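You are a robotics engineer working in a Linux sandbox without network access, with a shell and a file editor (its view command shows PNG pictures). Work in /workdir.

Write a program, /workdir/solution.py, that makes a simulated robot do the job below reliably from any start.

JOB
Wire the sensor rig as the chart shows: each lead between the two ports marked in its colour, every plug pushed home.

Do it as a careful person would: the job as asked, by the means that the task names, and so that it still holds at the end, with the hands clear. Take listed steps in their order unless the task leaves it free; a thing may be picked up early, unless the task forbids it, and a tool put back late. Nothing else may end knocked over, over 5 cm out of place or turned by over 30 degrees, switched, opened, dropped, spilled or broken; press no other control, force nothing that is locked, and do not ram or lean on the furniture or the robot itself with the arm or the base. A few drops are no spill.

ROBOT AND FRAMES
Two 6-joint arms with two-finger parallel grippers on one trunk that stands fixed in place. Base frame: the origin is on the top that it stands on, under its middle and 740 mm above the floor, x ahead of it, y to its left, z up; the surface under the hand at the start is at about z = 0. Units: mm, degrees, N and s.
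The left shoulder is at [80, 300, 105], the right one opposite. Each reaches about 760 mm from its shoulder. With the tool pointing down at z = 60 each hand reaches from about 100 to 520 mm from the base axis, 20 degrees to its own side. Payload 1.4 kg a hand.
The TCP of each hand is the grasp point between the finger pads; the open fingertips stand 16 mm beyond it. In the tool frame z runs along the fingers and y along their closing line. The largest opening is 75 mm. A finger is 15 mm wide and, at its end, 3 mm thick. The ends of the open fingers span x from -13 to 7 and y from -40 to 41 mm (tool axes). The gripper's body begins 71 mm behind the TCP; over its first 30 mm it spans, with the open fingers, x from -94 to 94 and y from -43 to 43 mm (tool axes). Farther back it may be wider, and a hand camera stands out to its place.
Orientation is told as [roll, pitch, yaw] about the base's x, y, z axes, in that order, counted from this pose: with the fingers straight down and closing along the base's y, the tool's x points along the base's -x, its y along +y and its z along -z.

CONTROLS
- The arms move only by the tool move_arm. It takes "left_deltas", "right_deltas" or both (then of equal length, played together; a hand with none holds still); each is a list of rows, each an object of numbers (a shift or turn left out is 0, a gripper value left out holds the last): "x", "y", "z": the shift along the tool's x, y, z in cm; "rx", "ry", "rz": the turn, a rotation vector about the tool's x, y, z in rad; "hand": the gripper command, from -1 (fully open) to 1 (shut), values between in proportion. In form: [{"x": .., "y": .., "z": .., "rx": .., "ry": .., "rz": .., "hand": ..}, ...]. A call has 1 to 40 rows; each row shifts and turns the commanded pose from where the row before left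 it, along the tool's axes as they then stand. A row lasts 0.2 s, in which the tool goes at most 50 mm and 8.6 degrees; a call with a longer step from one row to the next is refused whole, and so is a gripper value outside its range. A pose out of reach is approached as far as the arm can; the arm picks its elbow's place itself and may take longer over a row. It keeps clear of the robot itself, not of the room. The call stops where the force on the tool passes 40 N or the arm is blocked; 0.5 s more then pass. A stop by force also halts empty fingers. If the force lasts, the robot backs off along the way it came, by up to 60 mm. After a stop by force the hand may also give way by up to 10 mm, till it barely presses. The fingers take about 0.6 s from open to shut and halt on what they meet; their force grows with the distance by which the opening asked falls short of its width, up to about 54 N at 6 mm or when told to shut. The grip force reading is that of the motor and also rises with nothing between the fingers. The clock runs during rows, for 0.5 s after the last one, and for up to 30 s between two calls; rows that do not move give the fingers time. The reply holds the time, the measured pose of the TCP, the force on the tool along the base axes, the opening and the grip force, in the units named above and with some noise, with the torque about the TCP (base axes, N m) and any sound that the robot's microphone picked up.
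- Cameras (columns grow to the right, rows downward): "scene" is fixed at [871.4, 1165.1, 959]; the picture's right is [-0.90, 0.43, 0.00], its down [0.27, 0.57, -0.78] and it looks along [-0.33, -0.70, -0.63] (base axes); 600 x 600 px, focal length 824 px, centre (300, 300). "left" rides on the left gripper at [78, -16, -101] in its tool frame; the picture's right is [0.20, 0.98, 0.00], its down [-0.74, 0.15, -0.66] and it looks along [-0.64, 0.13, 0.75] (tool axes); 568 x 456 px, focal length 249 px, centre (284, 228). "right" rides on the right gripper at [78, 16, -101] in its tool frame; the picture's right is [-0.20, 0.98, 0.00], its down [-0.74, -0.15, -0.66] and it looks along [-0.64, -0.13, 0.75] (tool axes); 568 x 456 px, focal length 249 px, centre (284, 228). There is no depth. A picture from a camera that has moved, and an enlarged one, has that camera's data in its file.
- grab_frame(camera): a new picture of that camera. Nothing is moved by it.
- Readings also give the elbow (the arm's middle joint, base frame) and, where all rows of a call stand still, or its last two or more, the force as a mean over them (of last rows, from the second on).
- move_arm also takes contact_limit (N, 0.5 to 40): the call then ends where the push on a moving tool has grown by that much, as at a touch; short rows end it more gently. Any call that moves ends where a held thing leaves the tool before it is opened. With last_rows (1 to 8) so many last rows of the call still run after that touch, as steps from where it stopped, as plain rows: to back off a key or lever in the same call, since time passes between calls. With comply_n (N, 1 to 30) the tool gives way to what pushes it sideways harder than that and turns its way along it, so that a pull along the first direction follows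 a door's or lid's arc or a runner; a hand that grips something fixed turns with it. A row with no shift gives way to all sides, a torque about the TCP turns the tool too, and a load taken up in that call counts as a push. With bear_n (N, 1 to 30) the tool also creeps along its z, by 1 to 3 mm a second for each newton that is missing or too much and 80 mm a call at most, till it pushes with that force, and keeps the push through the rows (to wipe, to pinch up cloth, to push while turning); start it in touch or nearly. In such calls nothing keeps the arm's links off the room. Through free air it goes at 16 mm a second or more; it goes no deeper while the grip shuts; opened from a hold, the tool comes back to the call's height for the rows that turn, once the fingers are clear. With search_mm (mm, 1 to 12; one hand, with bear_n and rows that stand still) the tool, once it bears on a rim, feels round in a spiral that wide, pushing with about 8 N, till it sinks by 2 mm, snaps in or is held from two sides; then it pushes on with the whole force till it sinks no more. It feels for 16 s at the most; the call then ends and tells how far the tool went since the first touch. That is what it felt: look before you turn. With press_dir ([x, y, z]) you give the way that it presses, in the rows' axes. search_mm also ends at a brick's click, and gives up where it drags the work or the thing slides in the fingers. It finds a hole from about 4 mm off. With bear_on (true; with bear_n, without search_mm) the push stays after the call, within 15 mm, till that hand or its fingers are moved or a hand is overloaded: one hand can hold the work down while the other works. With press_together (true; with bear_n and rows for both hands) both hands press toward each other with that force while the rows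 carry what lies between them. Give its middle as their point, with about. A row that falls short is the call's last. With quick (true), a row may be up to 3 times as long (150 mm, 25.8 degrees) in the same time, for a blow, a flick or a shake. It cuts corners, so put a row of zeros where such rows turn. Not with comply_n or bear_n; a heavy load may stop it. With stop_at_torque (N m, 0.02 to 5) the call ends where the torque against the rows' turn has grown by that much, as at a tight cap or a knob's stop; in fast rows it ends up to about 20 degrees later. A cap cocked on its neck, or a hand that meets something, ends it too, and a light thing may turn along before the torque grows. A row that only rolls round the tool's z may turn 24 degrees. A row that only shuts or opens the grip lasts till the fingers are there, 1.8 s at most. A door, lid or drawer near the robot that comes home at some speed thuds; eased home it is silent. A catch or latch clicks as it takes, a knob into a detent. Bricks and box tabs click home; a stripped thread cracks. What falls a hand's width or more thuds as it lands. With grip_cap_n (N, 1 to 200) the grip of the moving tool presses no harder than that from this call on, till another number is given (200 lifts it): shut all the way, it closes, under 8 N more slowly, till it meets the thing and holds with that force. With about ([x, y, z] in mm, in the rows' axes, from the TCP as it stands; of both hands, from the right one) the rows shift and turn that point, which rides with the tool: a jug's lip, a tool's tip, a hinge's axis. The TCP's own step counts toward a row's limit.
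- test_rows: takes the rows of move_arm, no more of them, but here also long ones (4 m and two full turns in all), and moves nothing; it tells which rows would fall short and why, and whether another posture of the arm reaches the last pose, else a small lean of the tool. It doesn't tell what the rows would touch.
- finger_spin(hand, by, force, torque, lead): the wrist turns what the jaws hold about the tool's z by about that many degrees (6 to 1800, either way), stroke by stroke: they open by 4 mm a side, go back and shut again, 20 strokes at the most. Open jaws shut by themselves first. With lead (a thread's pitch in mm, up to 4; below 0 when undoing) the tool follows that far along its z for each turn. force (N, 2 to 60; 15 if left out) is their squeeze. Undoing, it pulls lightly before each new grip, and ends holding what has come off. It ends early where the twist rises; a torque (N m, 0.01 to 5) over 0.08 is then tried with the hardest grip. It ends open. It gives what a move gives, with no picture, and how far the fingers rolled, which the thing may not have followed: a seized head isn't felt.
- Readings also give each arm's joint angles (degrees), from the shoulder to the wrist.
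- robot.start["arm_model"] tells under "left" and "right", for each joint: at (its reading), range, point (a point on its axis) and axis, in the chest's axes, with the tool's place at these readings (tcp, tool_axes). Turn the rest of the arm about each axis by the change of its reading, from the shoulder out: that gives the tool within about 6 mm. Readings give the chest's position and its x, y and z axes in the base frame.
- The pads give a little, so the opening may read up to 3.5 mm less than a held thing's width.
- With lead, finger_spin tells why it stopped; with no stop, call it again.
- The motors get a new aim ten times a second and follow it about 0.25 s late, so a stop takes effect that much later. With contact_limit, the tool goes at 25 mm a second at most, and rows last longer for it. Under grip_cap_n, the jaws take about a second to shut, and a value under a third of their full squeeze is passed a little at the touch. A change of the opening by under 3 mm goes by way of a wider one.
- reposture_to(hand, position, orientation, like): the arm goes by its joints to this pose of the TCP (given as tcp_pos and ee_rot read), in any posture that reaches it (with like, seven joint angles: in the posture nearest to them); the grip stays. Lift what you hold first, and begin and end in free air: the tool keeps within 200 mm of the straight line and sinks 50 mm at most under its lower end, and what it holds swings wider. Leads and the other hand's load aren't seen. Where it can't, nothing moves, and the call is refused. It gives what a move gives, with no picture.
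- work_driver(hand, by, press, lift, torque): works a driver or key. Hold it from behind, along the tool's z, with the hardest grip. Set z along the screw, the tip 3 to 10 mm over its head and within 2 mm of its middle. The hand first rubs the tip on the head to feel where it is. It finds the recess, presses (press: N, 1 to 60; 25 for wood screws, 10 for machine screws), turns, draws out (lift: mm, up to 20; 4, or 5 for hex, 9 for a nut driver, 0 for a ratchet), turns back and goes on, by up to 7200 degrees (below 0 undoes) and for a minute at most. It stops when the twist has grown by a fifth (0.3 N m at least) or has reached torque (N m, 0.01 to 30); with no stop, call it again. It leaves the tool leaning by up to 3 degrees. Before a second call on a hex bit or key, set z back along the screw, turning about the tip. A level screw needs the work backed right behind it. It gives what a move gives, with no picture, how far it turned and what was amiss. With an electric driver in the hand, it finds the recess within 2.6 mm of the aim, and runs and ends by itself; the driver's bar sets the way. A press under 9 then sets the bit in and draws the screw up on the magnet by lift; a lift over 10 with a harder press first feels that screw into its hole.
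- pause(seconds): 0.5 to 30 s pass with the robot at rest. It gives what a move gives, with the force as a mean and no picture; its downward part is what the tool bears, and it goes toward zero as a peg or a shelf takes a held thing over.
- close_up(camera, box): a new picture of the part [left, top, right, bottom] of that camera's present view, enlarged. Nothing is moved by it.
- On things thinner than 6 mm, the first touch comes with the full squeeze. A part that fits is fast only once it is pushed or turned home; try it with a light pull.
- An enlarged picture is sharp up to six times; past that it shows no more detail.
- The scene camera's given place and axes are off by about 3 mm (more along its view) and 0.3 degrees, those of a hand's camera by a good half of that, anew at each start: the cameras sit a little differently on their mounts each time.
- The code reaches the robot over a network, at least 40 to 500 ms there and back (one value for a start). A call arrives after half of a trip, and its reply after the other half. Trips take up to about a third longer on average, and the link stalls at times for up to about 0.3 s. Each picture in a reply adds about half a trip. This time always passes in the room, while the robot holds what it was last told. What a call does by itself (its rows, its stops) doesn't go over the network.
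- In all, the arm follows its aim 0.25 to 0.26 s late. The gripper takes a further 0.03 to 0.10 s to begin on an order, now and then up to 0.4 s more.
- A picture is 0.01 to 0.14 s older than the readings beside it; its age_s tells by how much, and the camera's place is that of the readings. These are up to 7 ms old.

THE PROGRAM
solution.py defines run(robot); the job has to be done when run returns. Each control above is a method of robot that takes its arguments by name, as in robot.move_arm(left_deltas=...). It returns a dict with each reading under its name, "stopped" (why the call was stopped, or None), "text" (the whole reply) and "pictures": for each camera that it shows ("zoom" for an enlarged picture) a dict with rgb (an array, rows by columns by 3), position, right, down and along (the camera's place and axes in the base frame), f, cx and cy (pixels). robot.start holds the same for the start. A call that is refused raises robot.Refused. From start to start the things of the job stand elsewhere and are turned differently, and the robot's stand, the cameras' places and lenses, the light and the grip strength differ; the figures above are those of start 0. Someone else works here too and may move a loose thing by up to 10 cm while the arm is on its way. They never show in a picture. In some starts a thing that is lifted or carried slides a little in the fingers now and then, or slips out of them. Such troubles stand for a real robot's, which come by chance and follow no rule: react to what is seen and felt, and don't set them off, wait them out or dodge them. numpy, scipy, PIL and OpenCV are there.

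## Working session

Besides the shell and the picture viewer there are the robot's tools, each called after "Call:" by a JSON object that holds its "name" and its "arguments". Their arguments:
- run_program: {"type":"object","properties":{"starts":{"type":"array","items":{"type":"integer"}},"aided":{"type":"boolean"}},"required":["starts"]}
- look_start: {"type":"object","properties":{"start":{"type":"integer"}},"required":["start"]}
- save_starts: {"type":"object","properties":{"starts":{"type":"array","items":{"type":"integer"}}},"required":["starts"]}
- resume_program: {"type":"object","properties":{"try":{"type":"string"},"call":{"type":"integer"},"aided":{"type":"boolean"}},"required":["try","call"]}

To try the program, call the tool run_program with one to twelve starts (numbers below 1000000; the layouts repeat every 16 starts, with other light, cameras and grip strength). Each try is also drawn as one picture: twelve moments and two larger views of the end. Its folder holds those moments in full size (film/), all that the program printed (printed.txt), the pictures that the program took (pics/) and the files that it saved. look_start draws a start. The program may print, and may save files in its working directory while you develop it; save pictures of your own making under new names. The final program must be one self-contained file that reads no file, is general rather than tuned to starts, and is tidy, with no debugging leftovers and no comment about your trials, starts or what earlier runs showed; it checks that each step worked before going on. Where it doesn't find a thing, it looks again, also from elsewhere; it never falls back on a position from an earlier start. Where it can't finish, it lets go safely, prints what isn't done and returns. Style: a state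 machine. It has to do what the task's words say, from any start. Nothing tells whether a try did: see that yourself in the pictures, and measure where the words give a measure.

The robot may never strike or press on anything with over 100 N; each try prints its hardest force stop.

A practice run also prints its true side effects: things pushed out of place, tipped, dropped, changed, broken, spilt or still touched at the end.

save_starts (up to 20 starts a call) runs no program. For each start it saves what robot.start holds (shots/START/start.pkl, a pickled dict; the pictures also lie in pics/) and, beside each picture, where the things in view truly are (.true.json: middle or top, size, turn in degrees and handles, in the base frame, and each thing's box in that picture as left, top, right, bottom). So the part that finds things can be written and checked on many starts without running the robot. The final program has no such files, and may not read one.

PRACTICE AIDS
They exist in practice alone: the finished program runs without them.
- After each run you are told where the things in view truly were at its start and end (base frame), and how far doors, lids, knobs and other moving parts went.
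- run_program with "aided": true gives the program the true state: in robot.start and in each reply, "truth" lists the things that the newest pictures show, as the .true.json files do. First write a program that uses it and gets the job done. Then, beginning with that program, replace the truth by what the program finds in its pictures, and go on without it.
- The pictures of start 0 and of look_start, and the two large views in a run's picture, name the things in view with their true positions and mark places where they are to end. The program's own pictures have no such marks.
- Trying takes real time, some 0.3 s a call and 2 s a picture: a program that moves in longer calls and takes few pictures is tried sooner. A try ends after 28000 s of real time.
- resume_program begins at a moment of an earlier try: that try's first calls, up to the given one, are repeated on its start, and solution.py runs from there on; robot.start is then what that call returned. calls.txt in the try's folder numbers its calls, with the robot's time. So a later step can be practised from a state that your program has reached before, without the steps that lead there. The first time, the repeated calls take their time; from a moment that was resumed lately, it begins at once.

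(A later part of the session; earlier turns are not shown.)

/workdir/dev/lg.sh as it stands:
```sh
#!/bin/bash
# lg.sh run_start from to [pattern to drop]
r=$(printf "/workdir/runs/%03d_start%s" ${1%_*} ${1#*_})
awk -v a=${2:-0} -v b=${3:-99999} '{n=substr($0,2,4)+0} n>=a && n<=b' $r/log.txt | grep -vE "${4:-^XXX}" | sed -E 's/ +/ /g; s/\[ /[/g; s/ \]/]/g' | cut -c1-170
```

```bash
cd /workdir && sed -n 1,290p src/6_job.py
```

```text
# -------------------------------------------------------------------- the job

CARRY_HEIGHT = 190.0
FIRM, LIGHT = 60.0, 9.0
# The torque (N mm) with which the turn of a plug begins.
FIRST_TORQUE = 100.0
UPRIGHT, STEEPEST = (-12.0, 26.0), 104.0
# How a plug is expected to sit in the grip after a turn: its angle, its middle, and their spread.
TURNED_ANGLE, TURNED_MIDDLE, TURNED_SPREAD = 20.0, (-1.0, 0.0, 14.0), (18, 6, 5, 1)
# The joint angles through which the right arm is put away.
PARKING = [(25, -20, 105, 75, 90, 0), (25, -35, 85, 15, 90, 0), (25, -18, 45, -10, 90, 0)]
# Places to look at, in turn, for a plug that the scene camera doesn't show.
SEARCH_PLACES = np.array([(-260, -90, 0), (-270, 60, 0), (250, -90, 0), (260, 60, 0), (-90, -170, 0),
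                          (60, -150, 0), (-70, 20, 0), (80, 20, 0), (-420, -20, 0), (400, 20, 0),
                          (-260, -240, 0)], float)
# Views of the rig for the calibration: (x of the aim, slew, tilt).
CALIBRATION_VIEWS = [(90, -60, -25), (100, -15, 5), (60, 55, -10), (-70, 70, -25), (-110, 20, 0), (-60, -45, -10)]
# For each try at a port, the side from which the tip comes up to it.
SIDES = [180, 90, -90, 0, 180]
# Views of the finished ports: the scene camera's, then the hand camera's with these slews.
INSPECTIONS = [None, 0, -45, 45]
# How far the readings take a tip that rests on the rig's top to be under it.
PRESSED_IN = 0.8
SEATING_FORCE = 24.0


class Job:
    """The state machine: each state is a method that returns the next state."""

    def __init__(self, robot):
        self.robot, self.sounds = robot, []
        self.arm = Arm(robot, "left", self.sounds)
        self.eyes = Eyes(robot, self.arm)
        self.room = Room(self.arm)
        self.wiring = {}
        self.colour = self.port = self.plug = self.held = self.hint = self.mouth = None
        self.setbacks, self.refused = {}, {}
        self.blockings = self.misses = self.stalls = self.inspected = 0

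    def run(self):
        state = self.prepare
        while state is not None:
            state = self.step(state)

    def step(self, state):
        try:
            return state()
        except Blocked:
            self.blockings += 1
            return self.back_off if self.blockings < 40 else self.give_up

    # helpers

    @property
    def kind(self):
        return PORT_KINDS[self.port]

    @property
    def tether(self):
        """Where the lead's other end is plugged in, if it is."""
        ports = [port for port in self.wiring[self.colour] if port in self.room.standing]
        return PORTS[ports[0]] if ports else None

    def heard(self, sound, since):
        return any(sound in words for words in self.sounds[since:])

    def open_ports(self):
        return [(colour, port) for colour, ports in self.wiring.items()
                for port in ports if port not in self.room.standing]

    def setback(self, state):
        """Go on with `state`, unless this lead has used up its tries for now."""
        self.setbacks[self.colour] = self.setbacks.get(self.colour, 0) + 1
        return state if self.setbacks[self.colour] % 12 else self.put_aside

    def go(self, T, height=CARRY_HEIGHT, **options):
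        self.arm.trim = np.zeros(3)
        self.arm.follow(self.room.route(T, height), **options)

    def hover(self, grasp):
        near = separation(grasp.above, self.arm.tool())[0] < 90
        self.go(grasp.above, grasp.above[2, 3] + 25 if near else CARRY_HEIGHT, rest=1, opening=grasp.opening)

    def same_side(self, T):
        """Whether the hand can get to this pose without passing over the rig."""
        way = np.linspace(self.arm.tool()[:3, 3], T[:3, 3], 10) * [1, 1, 0]
        return box_distance(way, PLATE).min() > 10

    def visit(self, target, **wishes):
        pose = self.room.viewpoint(np.asarray(target, float), **wishes)
        if pose is not None:
            self.go(pose, CARRY_HEIGHT if self.room.standing else min(150.0, pose[2, 3]), rest=1)
        return pose is not None

    def paint(self, view):
        """Where the lead's paint shows; UNSURE where the chart or the rig could mislead."""
        mask = paint_map(view.rgb, self.colour)
        sheet = corners(np.array([[*-CHART_HALF - 6, 0], [*CHART_HALF + 6, 1]]))
        others = [apply(self.room.chart, sheet)]
        if self.colour == "red":
            others.append(corners(AMPLIFIER + [[-3], [3]]))
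        for port, colour in self.room.standing.items():
            if colour == self.colour:
                others.append(PORTS[port] + corners(np.array([(-11, -11, -2), (11, 11, BODY + SLEEVE)])))
        for points in others:
            mask[hull_mask(view, points) & (mask > 0)] = UNSURE
        return mask

    def holding(self):
        kind = self.kind
        return kind.thickness - 3.5 < self.arm.opening < kind.width + 3.0

    def see_held(self, spread, ahead=0.0):
        """Measure how the plug sits in the hand; returns the view, or None if the plug isn't there."""
        if not self.holding():
            return None
        aim = apply(self.arm.tool() @ self.held, [(self.kind.tip + ahead) / 2 - 8, 0, 0])
        view = self.eyes.look_at(self.arm.side, aim, 30 + (self.kind.tip + ahead) / 2)
        fit = fit_held_plug(view, paint_map(view.rgb, self.colour, 10), self.kind, self.arm.tool(),
                            self.held, np.array(spread))
        if fit.quality < 0.4:
            return None
        self.held = fit.pose
        return view

    def next_for_held(self):
        """The state that suits the way the plug sits in the hand."""
        angle = plug_angle(self.held)
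        if self.upright():
            return self.line_up
        return self.turn if 0 < angle < STEEPEST and apply(self.held, PIVOT)[0] > -15 else self.lay_down

    def upright(self, leeway=0.0):
        """Whether the held plug is near enough to the fingers' direction; a stiff one may be less so."""
        return UPRIGHT[0] - leeway < plug_angle(self.held) < UPRIGHT[1] + leeway + 8 * min(self.stalls, 2)

    # states: getting to know the place

    def prepare(self):
        """Stretch the right arm straight up, out of the way."""
        spare = Arm(self.robot, "right", self.sounds)
        stops = np.vstack([spare.chain.start, PARKING])
        try:
            spare.follow([q for start, end in zip(stops, stops[1:]) for q in np.linspace(start, end, 14)[1:]])
        except Blocked:
            print("The right arm could not be parked.")
        return self.find_rig

    def find_rig(self):
        arm = self.arm
        for (out, tilt), facing in product(((220, -10), (190, -6), (300, -18)), (-35.0, -55.0, -10.0, 25.0)):
            T = frame(tool_axes(facing + 180, tilt), arm.foot() + out * heading(facing) + 180 * UP)
            up = arm.raised(arm.tool(), 150.0)
            arm.follow([up] + arm.swing(up, arm.joints(T), 150.0), rest=1, opening=FULL_OPENING)
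            view = self.eyes.look(arm.side)
            for rig in rig_guesses(view):
                rough = view.moved(invert(rig) @ view.pose)
                pixels = find_ports(rough, 22.0)
                if len(pixels) >= 4:
                    pixels = find_ports(refit_camera(rough, pixels), 6.0)
                if len(pixels) >= 7:
                    arm.anchor(invert(rig))
                    arm.learn(view, pixels)
                    return self.calibrate
        print("Not done: the rig was not found.")
        return None

    def calibrate(self):
        """Look at the ports from several postures, to learn where the hand truly is."""
        for x, slew, tilt in CALIBRATION_VIEWS:
            if self.visit((x, 0, TOP), distance=190, slew=slew, tilt=tilt):
                view = self.eyes.look(self.arm.side)
                pixels = find_ports(view, 16.0)
                if len(pixels) >= 4:
                    pixels = find_ports(refit_camera(view, pixels), 3.0)
                if len(pixels) >= 5:
                    self.arm.learn(view, pixels)
        if len(self.arm.sightings) < 30:
            print("Not done: the rig's ports were not seen well enough.")
            return None
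        return self.study_chart

    def study_chart(self):
        self.visit(SEARCH_PLACES[-1])
        view = self.eyes.look_at("scene", np.zeros(3), 190)
        pixels = find_ports(view, 20.0)
        if len(pixels) >= 5:
            self.eyes.scene_pose = refit_camera(view, pixels, 6.0).pose
        for slew in (None, -30, 0, -60, 30, -15):
            middle = (chart_pose(CHART_GUESS) if self.room.chart is None else self.room.chart)[:3, 3]
            if slew is None or self.visit(middle, distance=380, slew=slew, tilt=-65):
                view = self.eyes.look_at("scene" if slew is None else self.arm.side, middle, 330)
                sheet = find_chart(view)
                if sheet is not None:
                    self.room.chart, self.wiring = sheet, read_chart(view, sheet) or {}
                if self.wiring:
                    return self.choose
        print("Not done: the chart could not be read.")
        return None

    # states: one plug

    def choose(self):
        """Take up the next open port: a lead's second end first, else a short lead near the middle."""
        def rank(entry):
            ports = self.wiring[entry[0]]
            return (self.setbacks.get(entry[0], 0) // 12, not any(port in self.room.standing for port in ports),
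                    np.linalg.norm(np.diff(PORTS[ports], axis=0)) + abs(PORTS[ports, 0]).max())

        todo = [(colour, port) for colour, port in self.open_ports() if self.setbacks.get(colour, 0) < 36]
        if self.heard("pop", self.inspected) or not todo and self.heard("snap", self.inspected):
            return self.inspect
        if not todo:
            return self.finish
        self.take_up(*min(todo, key=rank))
        return self.search

    def take_up(self, colour, port):
        self.colour, self.port, self.misses, self.stalls = colour, port, 0, 0
        self.refused = {"grasp": [], "wall": [], "place": []}

    def loose_plugs(self, camera, view):
        """Each loose plug of the lead's colour that the view shows, measured in an enlarged view."""
        spots = thick_spots(view, self.paint(view), self.kind)
        spots = [spot for spot in spots if box_distance(spot, PLATE) < 380 and spot[1] < 330]
        if self.hint is not None:
            spots.sort(key=lambda spot: np.linalg.norm(spot - self.hint) > 60)
        for spot in spots[:4]:
            close = self.eyes.look_at(camera, spot, 50)
            fit = fit_loose_plug(close, self.paint(close), self.kind, spot)
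            if fit.quality > 0.5:
                yield fit.pose

    def views_for_search(self):
        hint = self.hint if self.hint is not None else self.tether
        if self.hint is not None and self.visit(self.hint):
            yield self.arm.side, self.eyes.look(self.arm.side)
        yield "scene", self.eyes.look_at("scene", np.array([0.0, -40.0, 0.0]), 370)
        hint = PORTS[self.wiring[self.colour]].mean(0) if hint is None else hint
        for place in sorted(SEARCH_PLACES, key=lambda place: np.linalg.norm(place - hint)):
            if self.visit(place):
                yield self.arm.side, self.eyes.look(self.arm.side)

    def search(self):
        hinted = self.hint is not None
        for camera, view in self.views_for_search():
            choice = None
            for plug in self.loose_plugs(camera, view):
                grasp = self.room.grasp(plug, self.kind, self.refused["grasp"])
                if grasp is None:
                    continue
                # The farther plug goes first: the other one then swings round toward the robot.
                cost = grasp.cost - 1.2 * np.linalg.norm(plug[:3, 3] - self.arm.foot())
                if choice is None or cost < choice[0]:
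                    choice = cost, plug
                if self.tether is not None or hinted:
                    break
            if choice is not None:
                self.plug, self.hint = choice[1], None
                if self.tether is None:
                    self.port = min(self.wiring[self.colour],
                                    key=lambda port: np.linalg.norm(PORTS[port] - self.plug[:3, 3]))
                return self.pick
        return self.put_aside

    def pick(self):
        arm, kind = self.arm, self.kind
        grasp = self.room.grasp(self.plug, kind, self.refused["grasp"])
        if grasp is None:
            return self.setback(self.search)
        self.hint = self.plug[:3, 3]
        for _ in range(3):
            self.hover(grasp)
            view = self.eyes.look_at(arm.side, self.plug[:3, 3], 52)
            fit = fit_loose_plug(view, self.paint(view), kind, self.plug[:3, 3], self.plug)
            previous, self.plug = grasp, fit.pose
            grasp = fit.quality > 0.45 and self.room.grasp(self.plug, kind, self.refused["grasp"],
                                                           clutter(view, self.plug, kind), grasp.pose)
            if not grasp:
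                return self.setback(self.search)
            distance, angle = separation(previous.pose, grasp.pose)
            if distance < 25 and angle < 25:
                break
        else:
            self.hover(grasp)
        self.refused["grasp"].append(grasp.pose)
        path = arm.straight(arm.goal, between(grasp.above, grasp.pose, [0.5])[0])
        arm.follow(path + arm.straight(path[-1], grasp.pose, 8.0), rest=1, opening=grasp.opening)
        arm.settle(1.5, 1)
        held = invert(arm.tool()) @ self.plug
```

```bash
cd /workdir && sed -n 290,540p src/6_job.py; cat dev/dbg.py
```

```text
        held = invert(arm.tool()) @ self.plug
        arm.grip(0.0, FIRM)
        if self.holding():
            self.held, self.misses, self.stalls = self.squared(held), 0, 0
            arm.line(grasp.above, 25.0, rest=1)
            if self.holding() and (not 0 < plug_angle(self.held) < STEEPEST or self.see_held((1.5, 1.5, 1.5, 1))):
                self.refused["grasp"].pop()
                self.hint = None
                return self.next_for_held()
            arm.line(shifted(grasp.pose, 5 * UP), 25.0)
        self.held = None
        arm.grip(grasp.opening)
        arm.line(grasp.above)
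        return self.setback(self.search)

    def squared(self, held):
        """The plug's pose once the pads have lined it up between them."""
        across = self.kind is USB and self.arm.opening < (USB.width + USB.thickness) / 2 - 1
        return frame(euler("YX", plug_angle(held) - 90, 90 * across), held[:3, 3] * [1, 0, 1])

    def lay_down(self):
        """Lay the plug where it can be taken with the camera's side toward its tip."""
        arm = self.arm
        pose = self.room.lay_down(self.held, self.kind, self.tether, self.refused["place"], self.eyes.free_table)
        if pose is not None:
            self.hint = (pose @ self.held)[:3, 3]
            self.refused["place"].append(self.hint)
            self.go(shifted(pose, 15 * UP), 90.0 if self.same_side(pose) else CARRY_HEIGHT)
            arm.line(pose, 8.0)
        plug = arm.tool() @ self.held
        self.plug, self.held = frame(euler("Z", azimuth(plug[:3, 0])), plug[:3, 3] * [1, 1, 0] + 6 * UP), None
        arm.grip(self.kind.width + 14)
        arm.line(shifted(arm.tool(arm.goal), 50 * UP))
        return self.setback(self.pick)

    def turn(self):
        """Push the plug's tip against a wall in a light grip, so that it swings toward upright."""
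        arm, angle = self.arm, plug_angle(self.held)
        stroke = self.room.stroke(self.held, self.kind, self.tether, self.refused["wall"])
        if stroke is None:
            return self.lay_down
        if separation(stroke.outside, arm.tool())[0] < 60:
            arm.line(stroke.outside)
        else:
            self.go(stroke.outside, 110.0 if self.same_side(stroke.outside) else CARRY_HEIGHT)
        arm.line(stroke.poses[0], 20.0, rest=1)
        arm.settle(2.5)
        if not self.holding():
            return self.lost
        arm.grip(0.0, LIGHT)
        self.push_over(stroke)
        arm.grip(0.0, FIRM)
        self.held = frame(euler("Y", TURNED_ANGLE - angle) @ self.held[:3, :3], TURNED_MIDDLE)
        arm.line(shifted(stroke.poses[-1], 30 * UP - 35 * stroke.push), 15.0, rest=1)
        if self.see_held(TURNED_SPREAD) is None:
            return self.lost
        if self.upright() or plug_angle(self.held) < angle - 20:
            return self.next_for_held()
        self.stalls += 1
        self.refused["wall"].append(stroke.site)
        return self.setback(self.next_for_held())

    def push_over(self, stroke):
        """Follow the stroke, and lean on the wall as hard as it takes to keep up with it."""
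        arm, path = self.arm, self.arm.joints(stroke.poses)
        lean = arm.leaning(path[1], FIRST_TORQUE / np.linalg.norm(stroke.tip - PINCH) * stroke.push, stroke.tip)
        for pose, q, tries in zip(stroke.poses[1:], path[1:], (3, 3, 2, 2, 3)):
            for _ in range(tries):
                arm.follow([q], 6.0, lean=lean)
                lean = lean + 0.8 * (q - arm.q)
                lack = (pose - arm.tool())[:3, 3]
                if lack @ stroke.push < 3.0 and lack[2] > -3.0:
                    break

    def lost(self):
        """The plug has left the grip, or sits in it so that it can't be made out."""
        if self.arm.opening > 2.0:
            return self.lay_down
        self.hint, self.held = self.arm.tool()[:3, 3] * [1, 1, 0], None
        self.arm.grip(30.0, FIRM)
        return self.setback(self.search)

    def line_up(self):
        """Hold the plug upright over its port, and correct its place by what the hand camera sees."""
        arm, kind, port = self.arm, self.kind, self.port
        home = self.room.seating(self.held, kind, port)
        if home is None or self.misses >= len(SIDES) or self.misses and overhang(self.held) < 6:
            return self.setback(self.lay_down)
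        hover = shifted(home, (kind.tip + 16) * UP)
        if separation(arm.tool(), hover)[0] < 40 + kind.tip and self.misses:
            arm.line(hover, 20.0, rest=1)
        else:
            self.go(hover, rest=1)
        view = self.see_held((5, 3, 2.5, 0.7) if self.misses < 2 else TURNED_SPREAD, 16)
        if view is None:
            return self.lost
        if not self.upright(6.0):
            return self.setback(self.next_for_held())
        if self.room.seating(self.held, kind, port) is None or overhang(self.held) < 2:
            return self.setback(self.lay_down)
        self.mouth = None
        for place, likeness in port_sightings(view, port, 6.0)[:1]:
            sight, offset = unit(place - view.pose[:3, 3]), place - PORTS[port]
            self.mouth = PORTS[port] + offset - sight * (offset @ sight) if likeness > 0.6 else None
        return self.touch

    def tip(self):
        return apply(self.arm.tool() @ self.held, tip_of(self.kind))

    def touch(self):
        """Touch the top beside the port, which tells how far from the camera the tip is; then aim."""
        arm, tip = self.arm, tip_of(self.kind)
        sight = unit(apply(self.held, tip) - arm.lens()[:3, 3])
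        mouth = PORTS[self.port] if self.mouth is None else self.mouth
        axes = self.room.seating(self.held, self.kind, self.port)[:3, :3]
        side = heading(azimuth(axes[:, 0]) + SIDES[self.misses])

        def dip(*stops, **options):
            path = [arm.goal]
            for stop in stops:
                path += arm.straight(path[-1], placed(axes, apply(self.held, tip), mouth + stop), 7.0)
            arm.follow(path[1:], 7.0, **options)

        arm.trim = np.zeros(3)
        dip(10 * side + 10 * UP, 10 * side - 8 * UP, rest=1)
        height = np.clip(self.tip()[2] - TOP + PRESSED_IN, -6.0, 7.0 if self.mouth is not None else 2.0)
        self.held = shifted(self.held, sight * height / -(axes @ sight)[2])
        dip(10 * side + 5 * UP, *[3 * UP - 7 * side] * (self.misses > 0), 4 * UP)
        arm.settle(0.8, 3)
        return self.push

    def push(self):
        """Feel the plug into the port and press until it snaps home."""
        arm, since = self.arm, len(self.sounds)
        for _ in range(2):
            if not arm.seek(SEATING_FORCE, 5.0):
                arm.press(12.0 if self.tip()[2] < TOP - 4.5 and not self.heard("snap", since) else 1.0)
            if self.tip()[2] > TOP - 4.5 or self.heard("snap", since):
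                break
            arm.press(SEATING_FORCE + 4)
            if self.heard("snap", since):
                break
        if self.heard("snap", since):
            return self.release
        self.misses += 1
        arm.line(shifted(arm.tool(), (self.kind.tip + 10) * UP), 15.0)
        return self.line_up

    def release(self):
        arm = self.arm
        arm.grip(arm.opening + 14)
        arm.line(shifted(arm.tool(arm.goal), 70 * UP), 30.0)
        self.room.standing[self.port] = self.colour
        self.held = self.hint = None
        return self.choose

    # states: checking and recovering

    def inspect(self):
        """See whether each plug that was pushed home still stands in its port."""
        self.inspected = len(self.sounds)
        unsure, lifted = dict(self.room.standing), {}
        for slew in INSPECTIONS:
            if not unsure:
                break
            if slew is None:
                self.visit(SEARCH_PLACES[-1])
            elif not self.visit(PORTS[list(unsure)].mean(0), distance=300, slew=slew, tilt=-30, lowest=CARRY_HEIGHT):
                continue
            for port, colour in list(unsure.items()):
                view = self.eyes.look_at("scene" if slew is None else self.arm.side, PORTS[port] + 20 * UP, 40)
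                fit = fit_standing_plug(view, paint_map(view.rgb, colour), port)
                if fit.quality > 0.55:
                    del unsure[port]
                    if fit.pose[2, 3] > seated(port)[2, 3] + 2.0:
                        lifted[port] = fit.pose
                elif any(likeness > 0.7 for _, likeness in port_sightings(view, port, 2.0)):
                    del unsure[port], self.room.standing[port]
        for port, self.plug in lifted.items():
            if self.setbacks.get(self.room.standing[port], 0) < 36:
                self.take_up(self.room.standing.pop(port), port)
                return self.setback(self.retake)
        return self.choose

    def retake(self):
        """Take hold of a plug that stands loose in its port, to push it home again."""
        arm, held = self.arm, frame(euler("Y", -80.0), TURNED_MIDDLE)
        home = self.room.seating(held, self.kind, self.port)
        if home is None:
            return self.choose
        pose = shifted(home, self.plug[:3, 3] - seated(self.port)[:3, 3])
        self.go(shifted(pose, 45 * UP), opening=self.kind.width + 20)
        arm.line(pose, 10.0, rest=1)
        arm.settle(1.0)
        arm.grip(0.0, FIRM)
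        self.held, self.inspected = held, 0
        return self.push if self.holding() else self.lost

    def back_off(self):
        """Get clear after a stop, and take the work up again."""
        arm = self.arm
        ways = shifted(arm.tool(), 40 * UP + np.vstack([np.zeros(3), 30 * heading(np.arange(0, 360, 45))]))
        way = ways[np.argmax(np.minimum(self.room.clearance(ways, arm.opening), 15))]
        try:
            arm.line(way, 20.0)
            way = arm.tool(arm.raised(way, 120.0, 400.0))
        except Blocked:
            way = arm.tool(arm.raised(frame(tool_axes(self.room.inward(way[:3, 3]), -15.0), way[:3, 3]),
                                      CARRY_HEIGHT, 300.0))
        arm.reposture(way)
        if not self.wiring:
            return self.find_rig if not arm.sightings else self.study_chart
        if self.held is None:
            arm.grip(30.0, FIRM)
            return self.setback(self.search)
        arm.grip(0.0, FIRM)
        return self.lost if self.see_held((20, 10, 6, 1)) is None else self.setback(self.next_for_held())

    def put_aside(self):
        """Leave this lead for now, with the hand empty."""
        self.setbacks[self.colour] = (self.setbacks.get(self.colour, 0) + 11) // 12 * 12 or 12
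        if self.held is not None:
            self.lay_down()
        self.hint = None
        return self.choose

    def finish(self):
        self.visit(SEARCH_PLACES[-1])
        return self.report

    def give_up(self):
        try:
            self.arm.grip(FULL_OPENING / 2)
        except Blocked:
            print("The hand could not be opened.")
        return self.report

    def report(self):
        for colour, port in self.open_ports():
            print(f"Not done: the {colour} plug is not home in port {port + 1}.")
        return None


def run(robot):
    Job(robot).run()

# ======================= development wrapper (never part of the final file)
import pickle, os, time, traceback, json
np.set_printoptions(precision=1, suppress=True, linewidth=200)
CFG = json.load(open('/workdir/dev/cfg.json'))
START = os.path.basename(os.getcwd()).split('start')[-1]
CFG.update(CFG.get('by', {}).get(START, {}))
class Proxy:
    def __init__(s, robot, n=0):
        s._r, s.n, s.t, s.truth, s.Refused = robot, n, 0, None, robot.Refused
        s.start = robot.start
    def __getattr__(s, name):
        def f(**kw):
            s.n += 1
            r = getattr(s._r, name)(**kw); s.t = r.get('time_s', s.t)
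            if r.get('truth'): s.truth = r['truth']
            if r.get('heard'): log('  heard', r['heard'])
            if r.get('stopped'): log('  STOPPED', r['stopped'].split('; the commanded')[0].replace('stopped in ', '').replace(' (left hand)', ''))
            for k in r:
                if 'out of reach' in k: log('  SHORT', k, r[k])
            return r
        return f
LOG = open('log.txt', 'w'); PX = None; JOB = None; NV = [0]; MOVES = []
def log(*a):
    LOG.write(f'[{PX.n:4d} {PX.t:6.1f}] ' + ' '.join(f'{x:.2f}' if isinstance(x, float) else str(x) for x in a) + '\n'); LOG.flush()
def pp(T): return f'{T[:3,3]} az {azimuth(T[:3,0]):.0f} el {np.degrees(np.arcsin(T[2,0])):.0f} roll {np.degrees(np.arcsin(T[2,1])):.0f}'
def truth_near(T):
    if not PX.truth: return ''
    c = apply(T, [(JOB.kind.tip - 10) / 2, 0, 0]); B = JOB.arm.base()
    things = PX.truth['things'] if isinstance(PX.truth, dict) else PX.truth
    ts = [t for t in things if t['name'] == JOB.colour + ' plug' and 'centre' in t]
    if not ts: return 'T none'
    t = min(ts, key=lambda t: np.linalg.norm(apply(B, t['centre']) - c))
    return f"T dz {c[2] - t['centre'][2]:.1f} dxy {(c - apply(B, t['centre']))[:2].round()} tilt {np.degrees(np.arccos(-T[2, 0])):.1f}/{t.get('tilt')}"
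def wrapf(owner, name, after):
    f = owner[name] if isinstance(owner, dict) else getattr(owner, name)
    def g(*a, **k):
        t = time.process_time(); r = f(*a, **k); after(r, time.process_time() - t, *a, **k); return r
    if isinstance(owner, dict): owner[name] = g
    else: setattr(owner, name, g)
def save_view(v, dt, eyes, cam, *a):
    v.n = PX.n; os.makedirs('v', exist_ok=True); A = eyes.arm
    if cam != 'scene' and JOB.held is not None: log('    drift', A.tool()[:3, 3] - A.tool(A.chain.inverse(A.read))[:3, 3])
    pickle.dump(dict(png=cv2.imencode('.png', v.rgb, [cv2.IMWRITE_PNG_COMPRESSION, 1])[1], pose=v.pose, focal=v.focal, centre=v.centre, cam=cam, tool=A.tool(), q=A.q, opening=A.opening,
                     colour=JOB.colour, port=JOB.port, held=JOB.held, standing=dict(JOB.room.standing), chart=JOB.room.chart, base=A.base(), truth=PX.truth), open(f'v/{PX.n:04d}.pkl', 'wb'))
wrapf(Eyes, 'look', save_view); wrapf(Eyes, 'look_at', save_view)
G = globals()
wrapf(G, 'fit_loose_plug', lambda r, dt, v, m, k, *a: log(f'  loose v{v.n} q {r.quality:.2f}', pp(r.pose), f'({dt:.1f}s)', truth_near(r.pose)))
wrapf(G, 'fit_held_plug', lambda r, dt, v, m, k, *a: log(f'  held v{v.n} q {r.quality:.2f} phi {plug_angle(a[1]):.0f}>{plug_angle(r.pose):.1f} c', r.pose[:3, 3], 'tip', apply(r.pose, tip_of(k)), 'o', JOB.arm.opening, f'({dt:.1f}s)', truth_near(JOB.arm.tool() @ r.pose)))
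wrapf(G, 'fit_standing_plug', lambda r, dt, v, m, p: log(f'  stands v{v.n} port {p} q {r.quality:.2f}', r.pose[:3, 3] - seated(p)[:3, 3]))
wrapf(G, 'thick_spots', lambda r, dt, v, m, k: log(f'  spots v{v.n}', [p[:2].round().astype(int).tolist() for p in r][:8]))
wrapf(G, 'find_ports', lambda r, dt, v, reach: log(f'  ports {len(r)} reach {reach} miss', np.round(max([np.linalg.norm(v.on_level(u, TOP) - PORTS[p]) for p, u in r.items()] or [0]), 1), f'({dt:.1f}s)'))
wrapf(G, 'read_chart', lambda r, dt, v, g: log('  chart', r, pp(g)))
wrapf(G, 'port_sightings', lambda r, dt, v, p, reach: (JOB.held is not None or reach == 2) and log('  port', [(np.round(a - PORTS[p], 1)[:2].tolist(), round(b, 2)) for a, b in r]))
wrapf(Arm, 'learn', lambda r, dt, a, v, px: log('  learn', a.errors.round(2).tolist(), f'({dt:.1f}s)'))
wrapf(Room, 'grasp', lambda r, dt, *a: log('  grasp', r and (pp(r.pose), r.opening, round(r.cost), r.usable).__repr__(), f'({dt:.1f}s)'))
wrapf(Room, 'stroke', lambda r, dt, *a: log('  stroke', r and ((*WALLS[r.site][:2], WALLS[r.site][3]), round(np.degrees(np.arcsin(r.poses[-1][2, 0]))), round(np.linalg.norm(r.tip - PINCH)), pp(r.poses[0])).__repr__(), f'({dt:.1f}s)'))
wrapf(Room, 'lay_down', lambda r, dt, *a: log('  laydown', None if r is None else pp(r), f'({dt:.1f}s)'))
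def after_follow(r, dt, A, path, step=ROW_STEP, rest=0, lean=0.0, opening=None):
    T, W = A.tool(), A.tool(path[-1]); MOVES.append((PX.n, np.array(path), A.trim.copy(), np.array(lean), A.q.copy(), r, rest))
    extra = '' if JOB.held is None else f"tip {apply(T @ JOB.held, tip_of(JOB.kind))}"
    log('    move', pp(W), 'err', T[:3, 3] - W[:3, 3], f'{separation(T, W)[1]:.1f}deg', 'LEAN' if np.any(lean) else '', 'o', A.opening, extra)
wrapf(Arm, 'follow', after_follow)
SHOTS = []
def stroke_shot(r, dt, A, path, step=ROW_STEP, rest=0, lean=0.0, opening=None):
    if not (CFG.get('shots') and np.any(lean) and JOB.tether is not None and len(SHOTS) < CFG['shots']): return
    q = A.q; ims = []
    for cam, rad in (('left', 42), ('scene', 130)):
        v = JOB.eyes.look_at(cam, apply(A.tool(), (2, 0, 16)), rad); im = np.clip(255 * (v.rgb / 255.) ** 0.6, 0, 255).astype(np.uint8)
        ims.append(cv2.resize(im, (240, 192 if cam == 'left' else 240), interpolation=cv2.INTER_AREA))
    A.q = q; im = np.vstack(ims); cv2.putText(im, f'{PX.n} o{A.opening}', (4, 14), 0, 0.5, (255, 255, 0), 1); SHOTS.append(im)
    cv2.imwrite('shots.png', np.hstack(SHOTS)[..., ::-1])
wrapf(Arm, 'follow', stroke_shot)
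for nm in ('seek', 'press'): wrapf(Arm, nm, lambda r, dt, A, *a, nm=nm: log('    ' + nm, a, r, 'tip', apply(A.tool() @ JOB.held, tip_of(JOB.kind)) - PORTS[JOB.port]))
wrapf(Arm, 'grip', lambda r, dt, A, o, cap=None: log('    grip', o, cap, '->', A.opening))
def snapshot(job, name):
    d = lambda o, skip: {k: v for k, v in o.__dict__.items() if k not in skip and not callable(v)}
    os.makedirs('st', exist_ok=True)
    pickle.dump(dict(state=name, job=d(job, ('robot', 'arm', 'eyes', 'room', 'sounds')), arm=d(job.arm, ('robot', 'sounds', 'chain')), eyes=d(job.eyes, ('robot', 'arm', 'first')), room=d(job.room, ('arm',))), open(f'st/{PX.n:04d}.pkl', 'wb'))
def run(robot):
    global PX, JOB
    cv2.setNumThreads(1)
    PX = Proxy(robot); res = None
    if 'arm_model' not in robot.start or CFG.get('resume'):
        res = CFG['resume']; PX.start = pickle.load(open(f'/workdir/{res[0]}/start.pkl', 'rb')); PX.n = res[1]
    pickle.dump(dict(PX.start), open('start.pkl', 'wb'))
    JOB = job = Job(PX); state = job.prepare
    if res:
        k = max(int(f[:4]) for f in os.listdir(f'/workdir/{res[0]}/st') if int(f[:4]) <= res[1])
        S = pickle.load(open(f'/workdir/{res[0]}/st/{k:04d}.pkl', 'rb'))
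        for key, o in dict(job=job, arm=job.arm, eyes=job.eyes, room=job.room).items(): o.__dict__.update(S[key])
        if k != res[1]: job.arm.note(robot.start); job.arm.aim, job.arm.goal = job.arm.read, job.arm.q
        state = getattr(job, CFG.get('state') or S['state'])
    G.update(CFG.get('set', {}))
    log(os.getcwd())
    if CFG.get('exp'):
        try: exec(open('/workdir/dev/' + CFG['exp']).read(), dict(G, job=job, arm=job.arm, robot=PX, PX=PX))
        except Exception: print(traceback.format_exc()[-900:])
        return
    t0 = time.time(); seq = []; n0 = len(job.room.standing); tt = None
    try:
        while state is not None:
            name = state.__name__; snapshot(job, name); tt = PX.t if tt is None or tt == 0 else tt
            log('STATE', name, job.colour, job.port); seq.append(name if name != 'choose' else '|')
            if name == 'choose' and CFG.get('survey') and job.room.standing and len(job.room.standing) % CFG['survey'] == 0:
                try:
                    for sl in (-60, 0, 60):
                        job.arm.grip(75.) if sl == -60 else None
                        if job.visit((0, -10, 70), distance=380, slew=sl, tilt=-25, lowest=215): log('  survey', sl, PX.n + 1, pp(job.arm.tool())); job.eyes.look('left')
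                except Blocked: log('survey blocked')
            if name == 'choose' and CFG.get('film', True) and job.room.standing:
                v = job.eyes.look_at('scene', np.array([0, -30., 0]), 300); cv2.imwrite(f'film_{PX.n:04d}.jpg', v.rgb[..., ::-1])
            if name == CFG.get('stop') or len(job.room.standing) - n0 >= CFG.get('plugs', 99) and name == 'choose' and job.open_ports() or PX.t - tt > CFG.get('time', 1e9): break
            state = job.step(state)
    except Exception:
        log(traceback.format_exc()); print(traceback.format_exc()[-700:])
    try:
        if state is not None and job.held is None and CFG.get('inspect', True): log('STATE last_inspect x x'); job.inspect()
    except Exception: log(traceback.format_exc())
    pickle.dump(MOVES, open('moves.pkl', 'wb'))
    print(f'plugs {len(job.room.standing)} setbacks {job.setbacks} sim {PX.t:.0f}s real {time.time() - t0:.0f}s cpu {time.process_time():.0f}s')
```

```bash
cd /workdir && python3 dev/pp.py 40; cat dev/sm.sh; dev/sm.sh 40_8 56 600 -t | cut -c1-170 | head -150
```

```text
start0 r2:76p2L1 r8:82p2L1 g9:59 g4:59 y1:67 y7:86p2L1 o5:66 o11:85p2L1 b6:71 b3:62 p10:62 p0@454:297s4p6L2t4u2X1B1 o11@609:81!1I1R1-
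start1 r2:73p2L1 r8:74p2L1 g4:58 g9:65 y7@189:131s2p3L1t3X1B1 y1:59 o5:62 o11@345:144s5p6L1 b6@429:105t2u2 b3@493:152t5B2!1 @609:24I1- y7:54 p10:58 p0:62p2L1-
start2 r2@18:97p2L1 r8@69:97p2L1 g9:60 g4:63 y1:66 y7@231:178t2u3 o5:61 o11@345:98s2p3L1 b6@392:160u4 b3:62 p10:62 p0@530:113s3p4L2B1-
start3 r2:65p2L1 r8:70p2L1 g9:45 g4:50 y7:87s3p4L1 y1@239:119p2L1u2B1 o5:52 o11:72p2L1 b6:52 b3:69t2 p10:80u2 p0@510:336s6p10L4t3u3X1B1A1- p0:47t2-
start4 r2:77p2L1 r8:81p2L1 g4:62 g9:78 y7@194:63!1 @234:11I1- r8:81s2p2 y1:63 o5:69 o11:83p2L1 b6@410:155s5p5t2X1B1 b3@499:122s2p2t3 p10:59 p0:67 @648:35I1-
start5 r2:57 r8:90s3p3 g9:68p2L1 g4:60 y7:55 y1@224:109s2p2u2 o5:90u2 o11:86p2L1 b6:56 b3:94s2p2t2X1B1 p10:61 p0@506:299s4p8L4t4X1B1-
start6 r2:54 r8:61 g9:64p2L1 g4:45 y7:51 y1@203:133u3 o5:58 o11:79p2L1 b6:55 b3:55 p10:53 p0:88p2L1 @515:23I1-
start7 r2:68p2L1 r8:59 g4:47 g9:62 y7:58 y1:60 o5:80u2 o11:76p2L1 b6:54 b3:54 p10:52 p0@463:159p2L1u3 b6@543:94u2!1I1R1 p0@597:95u2!1I1R1 p10@649:87u2!1I1R1 r2@699:24I1R1-
start8 r2:57 r8@56:206s4p4L1X1B1A1- g9:66 g4@246:335s3p7L4t6u3X1 y1:57 y7:92s2p2t2X1B1 o5:64 o11@577:140s5p5u2 b6@666:113s3p3t3-
start9 r2:62 r8:63 g4:61 g9:54 y7:61 y1:64 o11@231:296s5p5t2u4X1B1 o5:55A1- b6:61 b3:62 p10@455:161s3p4L1t3X1B1 p0:75 o5:66p2L1-
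{'prepare': (10, 87), 'find_rig': (10, 25), 'calibrate': (10, 247), 'study_chart': (10, 51), 'choose': (132, 0), 'search': (170, 569), 'pick': (214, 2726), 'lay_down': (47, 393), 'turn': (153, 3588), 'line_up': (153, 570), 'touch': (141, 1005), 'push': (145, 1557), 'release': (115, 286), 'back_off': (14, 43), 'lost': (11, 8), 'inspect': (9, 213), 'retake': (5, 32), 'pop': (6, 0), 'last_inspect': (2, 0), 'put_aside': (3, 0), 'finish': (2, 11), 'report': (2, 0)}
#!/bin/bash
# compact story of a run: sm.sh 30_1 [from to]
/workdir/dev/lg.sh $1 ${2:-20} ${3:-99999} 'drift|learn|  over|ports|spots|  grasp|grip|move|chart|survey|STOPPED row|  port ' | python3 -c "
import sys,re
out=[]
for l in sys.stdin:
    m=re.match(r'\[(\d+) ([\d.]+)\] (.*)',l.strip())
    if not m: out.append(l.strip()); continue
    n,t,r=m.groups()
    if r.startswith('STATE'):
        s=r.split()
        if s[1]=='choose': out.append('\n')
        elif s[1] in('search',): out.append(f'\n@{n} {t[:-2]}s SEARCH {s[2]} {s[3]}')
        elif s[1] not in ('turn','push','release'): out.append(f'@{n}{s[1].upper()}')
    elif r.startswith('loose'):
        m=re.match(r'loose v(\d+) q (\S+) \[(\S+) (\S+) (\S+)\] az (\S+) el (\S+) roll (\S+)',r); g=m.groups(); out.append(f'L{g[0]}:{g[1][1:]}({float(g[2]):.0f},{float(g[3]):.0f},{float(g[4]):.0f};{g[5]}' + (f' e{g[6]}' if abs(int(g[6]))>6 else '') + (f' r{g[7]}' if abs(int(g[7]))>8 else '')+')')
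    elif r.startswith('held'):
        m=re.match(r'held v(\d+) q (\S+) phi (\S+)>(\S+) c \[(\S+) (\S+) (\S+)\].*?(?:tilt (\S+))?$',r); g=m.groups(); out.append(f'H{g[0]}:'+(f'q{g[1]} ' if float(g[1])<0.8 else '')+f'{g[2]}>{float(g[3]):.0f}c{float(g[4]):.0f},{float(g[6]):.0f}'+(f'[{g[7]}]' if g[7] and '-t' in sys.argv else ''))
    elif r.startswith('stroke'):
        m=re.match(r'stroke \(\((\S+), (\S+), \S+\), (\S+), .* az (\S+) el (\S+)',r); out.append('W(%s,%s;%s,%s)'%(m[1],m[2],m[4],m[5]) if m else 'W-none')
    elif r.startswith('laydown'):
        m=re.match(r'laydown \[(\S+) (\S+) \S+ az (\S+)',r); out.append(f'->({float(m[1]):.0f},{float(m[2]):.0f};{m[3]})' if m else '->none')
    elif r.startswith('stands'):
        m=re.match(r'stands v(\d+) port (\d+) q (\S+) \[\S+ \S+ (\S+)\]',r); out.append(f'S{m[2]}:{m[3][1:]}/{m[4]}')
    elif r.startswith('heard'): out.append('*'+r[6:]+'*')
    elif r.startswith(('seek','press')): out.append(r.split()[0]+re.search(r'tip (.*)',r)[1])
    else: out.append('!'+r[:110]+'!')
print(re.sub(r'\n\s*\n','\n',' '.join(out)))
" $4

@56 97s SEARCH red 8 L60:.33(-191,93,6;118) L61:.17(-125,36,46;-144) L62:.19(-229,-73,6;-80) L63:.23(-206,-88,6;-19) L66:.39(-197,80,6;-90) L67:.16(-118,74,46;-167) L70:.
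@107 179s SEARCH red 8 L110:.59(-149,98,22;-161 e-26) L111:.22(-129,121,6;18) L112:.31(-196,45,9;-160) L113:.35(-133,45,45;-159) L115:.71(-148,96,24;-166 e-30) L116:.40(-
@129 206s SEARCH red 8 L132:.61(-150,99,21;-160 e-24) L133:.24(-118,43,46;24) L134:.43(-100,47,56;10 e37) L135:.18(-155,34,14;-156) L137:.43(-136,110,6;15) L138:.33(-121,
@153 240s SEARCH red 8 L156:.64(-149,100,20;-161 e-22) L157:.37(-106,81,41;-103 e14) L158:.24(-116,44,46;23) L159:.21(-151,36,14;-157) L161:.42(-135,110,6;14) L162:.38(-1
@202 303s SEARCH green 4 L204:.47(173,-223,7;-174) L211:.95(167,-186,8;-174) @211PICK L213:.95(167,-184,8;-174) H218:95>97c9,12[86.5/91] W(153,-66;180,-41) H236:20>-3c-0,
@246 369s SEARCH green 4 L248:.96(120,-209,7;-90) @248PICK L250:.80(118,-213,9;-90) H255:80>77c9,11[86.6/83] W(153,-66;-170,-21) H270:q0.19 20>14c6,12[23.3/12] @270LOST @
@369 592s SEARCH green 4 L372:.65(-134,-192,7;-33) @372PICK L374:.82(-132,-193,8;-33) H379:85>86c7,10[90.0/90] W(-153,-78;0,-30) H397:20>47c-10,22[56.3/10] @397LAY_DOWN -
@403 644s SEARCH green 4 L406:.76(-174,-117,8;-63) @406PICK L408:.84(-172,-119,8;-63) H413:96>96c4,11[90.8/92] W(-153,-66;0,-40) H429:20>7c-5,20[16.8/17] @429LINE_UP H431
@439 704s SEARCH yellow 1 L441:.91(-256,-12,5;2) L442:.91(-253,27,5;3) @442PICK L444:.90(-250,29,6;3) H448:85>86c9,11[90.2/90] W(-153,-66;0,-30) H466:20>18c2,21[26.7/28] 
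@476 761s SEARCH yellow 7 L478:.94(-185,-61,5;-89) @478PICK L480:.85(-184,-64,6;-90) H485:86>84c8,12[87.2/86] W(-153,-66;0,-28) @500BACK_OFF @503LOST 
@504 801s SEARCH yellow 7 L507:.92(-186,-78,14;-27) @507PICK L509:.97(-185,-80,14;-27) H514:86>85c9,11[89.9/91] W(-153,-78;0,-29) H530:20>18c2,17[27.3/30] @530LINE_UP H53
@538 853s SEARCH orange 5 L540:.93(286,110,6;158) L541:.96(297,72,6;146) @541PICK L543:.86(289,111,7;156) H548:95>96c2,13 W(149,72;170,-40) H567:20>12c-0,13 @567LINE_UP H
@577 917s SEARCH orange 11 L579:.93(194,8,5;-127) @579PICK L581:.84(193,6,7;-127) 
@586 928s SEARCH orange 11 L589:.93(194,5,6;-126) @589PICK L591:.93(194,4,7;-127) 
@596 941s SEARCH orange 11 L599:.90(194,4,6;-119) @599PICK
```

```bash
cd /workdir && dev/sm.sh 40_8 20 440 -t | fold -w 4000
```

```text
L20:.97(-249,99,6;-12) L21:.97(-241,138,6;-11) @21PICK L23:.95(-240,143,6;-12) H28:95>97c10,12[88.4/91] W(-149,72;0,-41) H47:20>-5c0,18[4.2/5] @47LINE_UP H49:-5>-4c-0,19[0.3/2] @49TOUCH *snap* seek[3.6 -1.4 -9.1] 
@56 97s SEARCH red 8 L60:.33(-191,93,6;118) L61:.17(-125,36,46;-144) L62:.19(-229,-73,6;-80) L63:.23(-206,-88,6;-19) L66:.39(-197,80,6;-90) L67:.16(-118,74,46;-167) L70:.54(-186,85,9;-58 e13) @70PICK L72:.87(-186,92,12;128 e-21) @76LAY_DOWN ->(-264,90;31) @80PICK L82:.90(-275,93,6;154) H87:84>84c8,15[89.2/89] W(-149,72;0,-28) @103BACK_OFF @106LOST 
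@107 179s SEARCH red 8 L110:.59(-149,98,22;-161 e-26) L111:.22(-129,121,6;18) L112:.31(-196,45,9;-160) L113:.35(-133,45,45;-159) L115:.71(-148,96,24;-166 e-30) L116:.40(-121,41,45;-134) L117:.46(-126,107,17;6 e32) L120:.25(-134,123,6;20) L121:.36(-184,71,6;22) L122:.36(-184,71,6;22) L123:.34(-93,72,48;12 e-14) L126:.49(-149,108,6;-147) L127:.53(-147,110,6;-147) @127PICK L129:.81(-150,97,22;-168 e-28) 
@129 206s SEARCH red 8 L132:.61(-150,99,21;-160 e-24) L133:.24(-118,43,46;24) L134:.43(-100,47,56;10 e37) L135:.18(-155,34,14;-156) L137:.43(-136,110,6;15) L138:.33(-121,40,46;-131) L139:.28(-101,67,46;-100) L142:.24(-129,125,6;26) L143:.35(-115,70,46;-159) L144:.35(-115,70,46;-158) L145:.34(-42,77,46;-8) L148:.48(-149,108,6;-148) L149:.53(-146,110,6;-147) @149PICK L151:.76(-150,97,25;11 e36) L153:.75(-147,96,21;-165 e-25) 
@153 240s SEARCH red 8 L156:.64(-149,100,20;-161 e-22) L157:.37(-106,81,41;-103 e14) L158:.24(-116,44,46;23) L159:.21(-151,36,14;-157) L161:.42(-135,110,6;14) L162:.38(-121,41,46;-132) L165:.23(-105,77,46;20) L166:.25(-132,123,6;21) L167:.37(-113,70,46;-154 e8) L168:.32(-56,77,46;-173) L171:.49(-150,107,6;-149) L174:.47(-153,106,6;41) L175:.48(-154,106,6;41) L176:.23(-157,33,14;-49) L177:.26(-145,32,14;-152) L180:.21(-169,114,6;4) L181:.20(-97,80,46;-177) L182:.16(-205,106,6;-171) L183:.31(-132,86,46;-176) L186:.39(-142,19,47;-137 e11) L191:.17(-291,140,6;-161) L192:.19(-198,192,6;28) L193:.29(-122,33,46;20) L194:.14(-107,55,46;45) @202PUT_ASIDE 
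@202 303s SEARCH green 4 L204:.47(173,-223,7;-174) L211:.95(167,-186,8;-174) @211PICK L213:.95(167,-184,8;-174) H218:95>97c9,12[86.5/91] W(153,-66;180,-41) H236:20>-3c-0,16[7.0/7] @236LINE_UP H238:-3>-2c-0,15[0.7/0] @238TOUCH *snap* seek[-0.9 -0.8 -30.] 
@246 369s SEARCH green 4 L248:.96(120,-209,7;-90) @248PICK L250:.80(118,-213,9;-90) H255:80>77c9,11[86.6/83] W(153,-66;-170,-21) H270:q0.19 20>14c6,12[23.3/12] @270LOST @270LAY_DOWN ->(198,-175;-66) @274PICK L276:.80(156,-174,8;-9 e-7) L278:.86(134,-202,9;-68 e11) L280:.96(126,-208,9;-90) H285:75>76c7,12[89.6/89] W(153,-66;-170,-20) H300:20>-21c30,21[12.7/13] @300LAY_DOWN ->(192,-155;127) @304PICK L306:.77(164,-124,8;-60) H311:95>92c11,14[86.4/86] W(153,-66;180,-36) H327:q0.50 20>9c11,18[19.1/29] @327LINE_UP H329:q0.50 9>1c19,18[7.6/17] @329TOUCH seek[2.9 2.4 -1.9] press[-0.2 0.9 1.] @337LINE_UP H339:q0.67 1>-1c24,24[2.3/20] @339TOUCH seek[-0.1 2. -1.5] press[-1.1 -0.8 1.2] @347LINE_UP H349:-1>44c-5,30[45.6/22] W(175,-10;180,-5) H363:20>36c-12,17[44.1/57] @363LAY_DOWN ->(-162,-224;-119) @367PICK L369:.25(-155,-201,7;-160) 
@369 592s SEARCH green 4 L372:.65(-134,-192,7;-33) @372PICK L374:.82(-132,-193,8;-33) H379:85>86c7,10[90.0/90] W(-153,-78;0,-30) H397:20>47c-10,22[56.3/10] @397LAY_DOWN ->(-240,-160;-105) @401PICK L403:.27(-228,-132,7;-95) 
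@403 644s SEARCH green 4 L406:.76(-174,-117,8;-63) @406PICK L408:.84(-172,-119,8;-63) H413:96>96c4,11[90.8/92] W(-153,-66;0,-40) H429:20>7c-5,20[16.8/17] @429LINE_UP H431:7>8c-5,20[0.9/1] @431TOUCH *snap* seek[3. -1.2 -29.6] 
@439 704s SEARCH yellow 1
```

```bash
cd /workdir/dev && python3 vw.py 4 330 40_8:22,59,110,115,250,255,270,397 && echo ok
```

```text
ok
```

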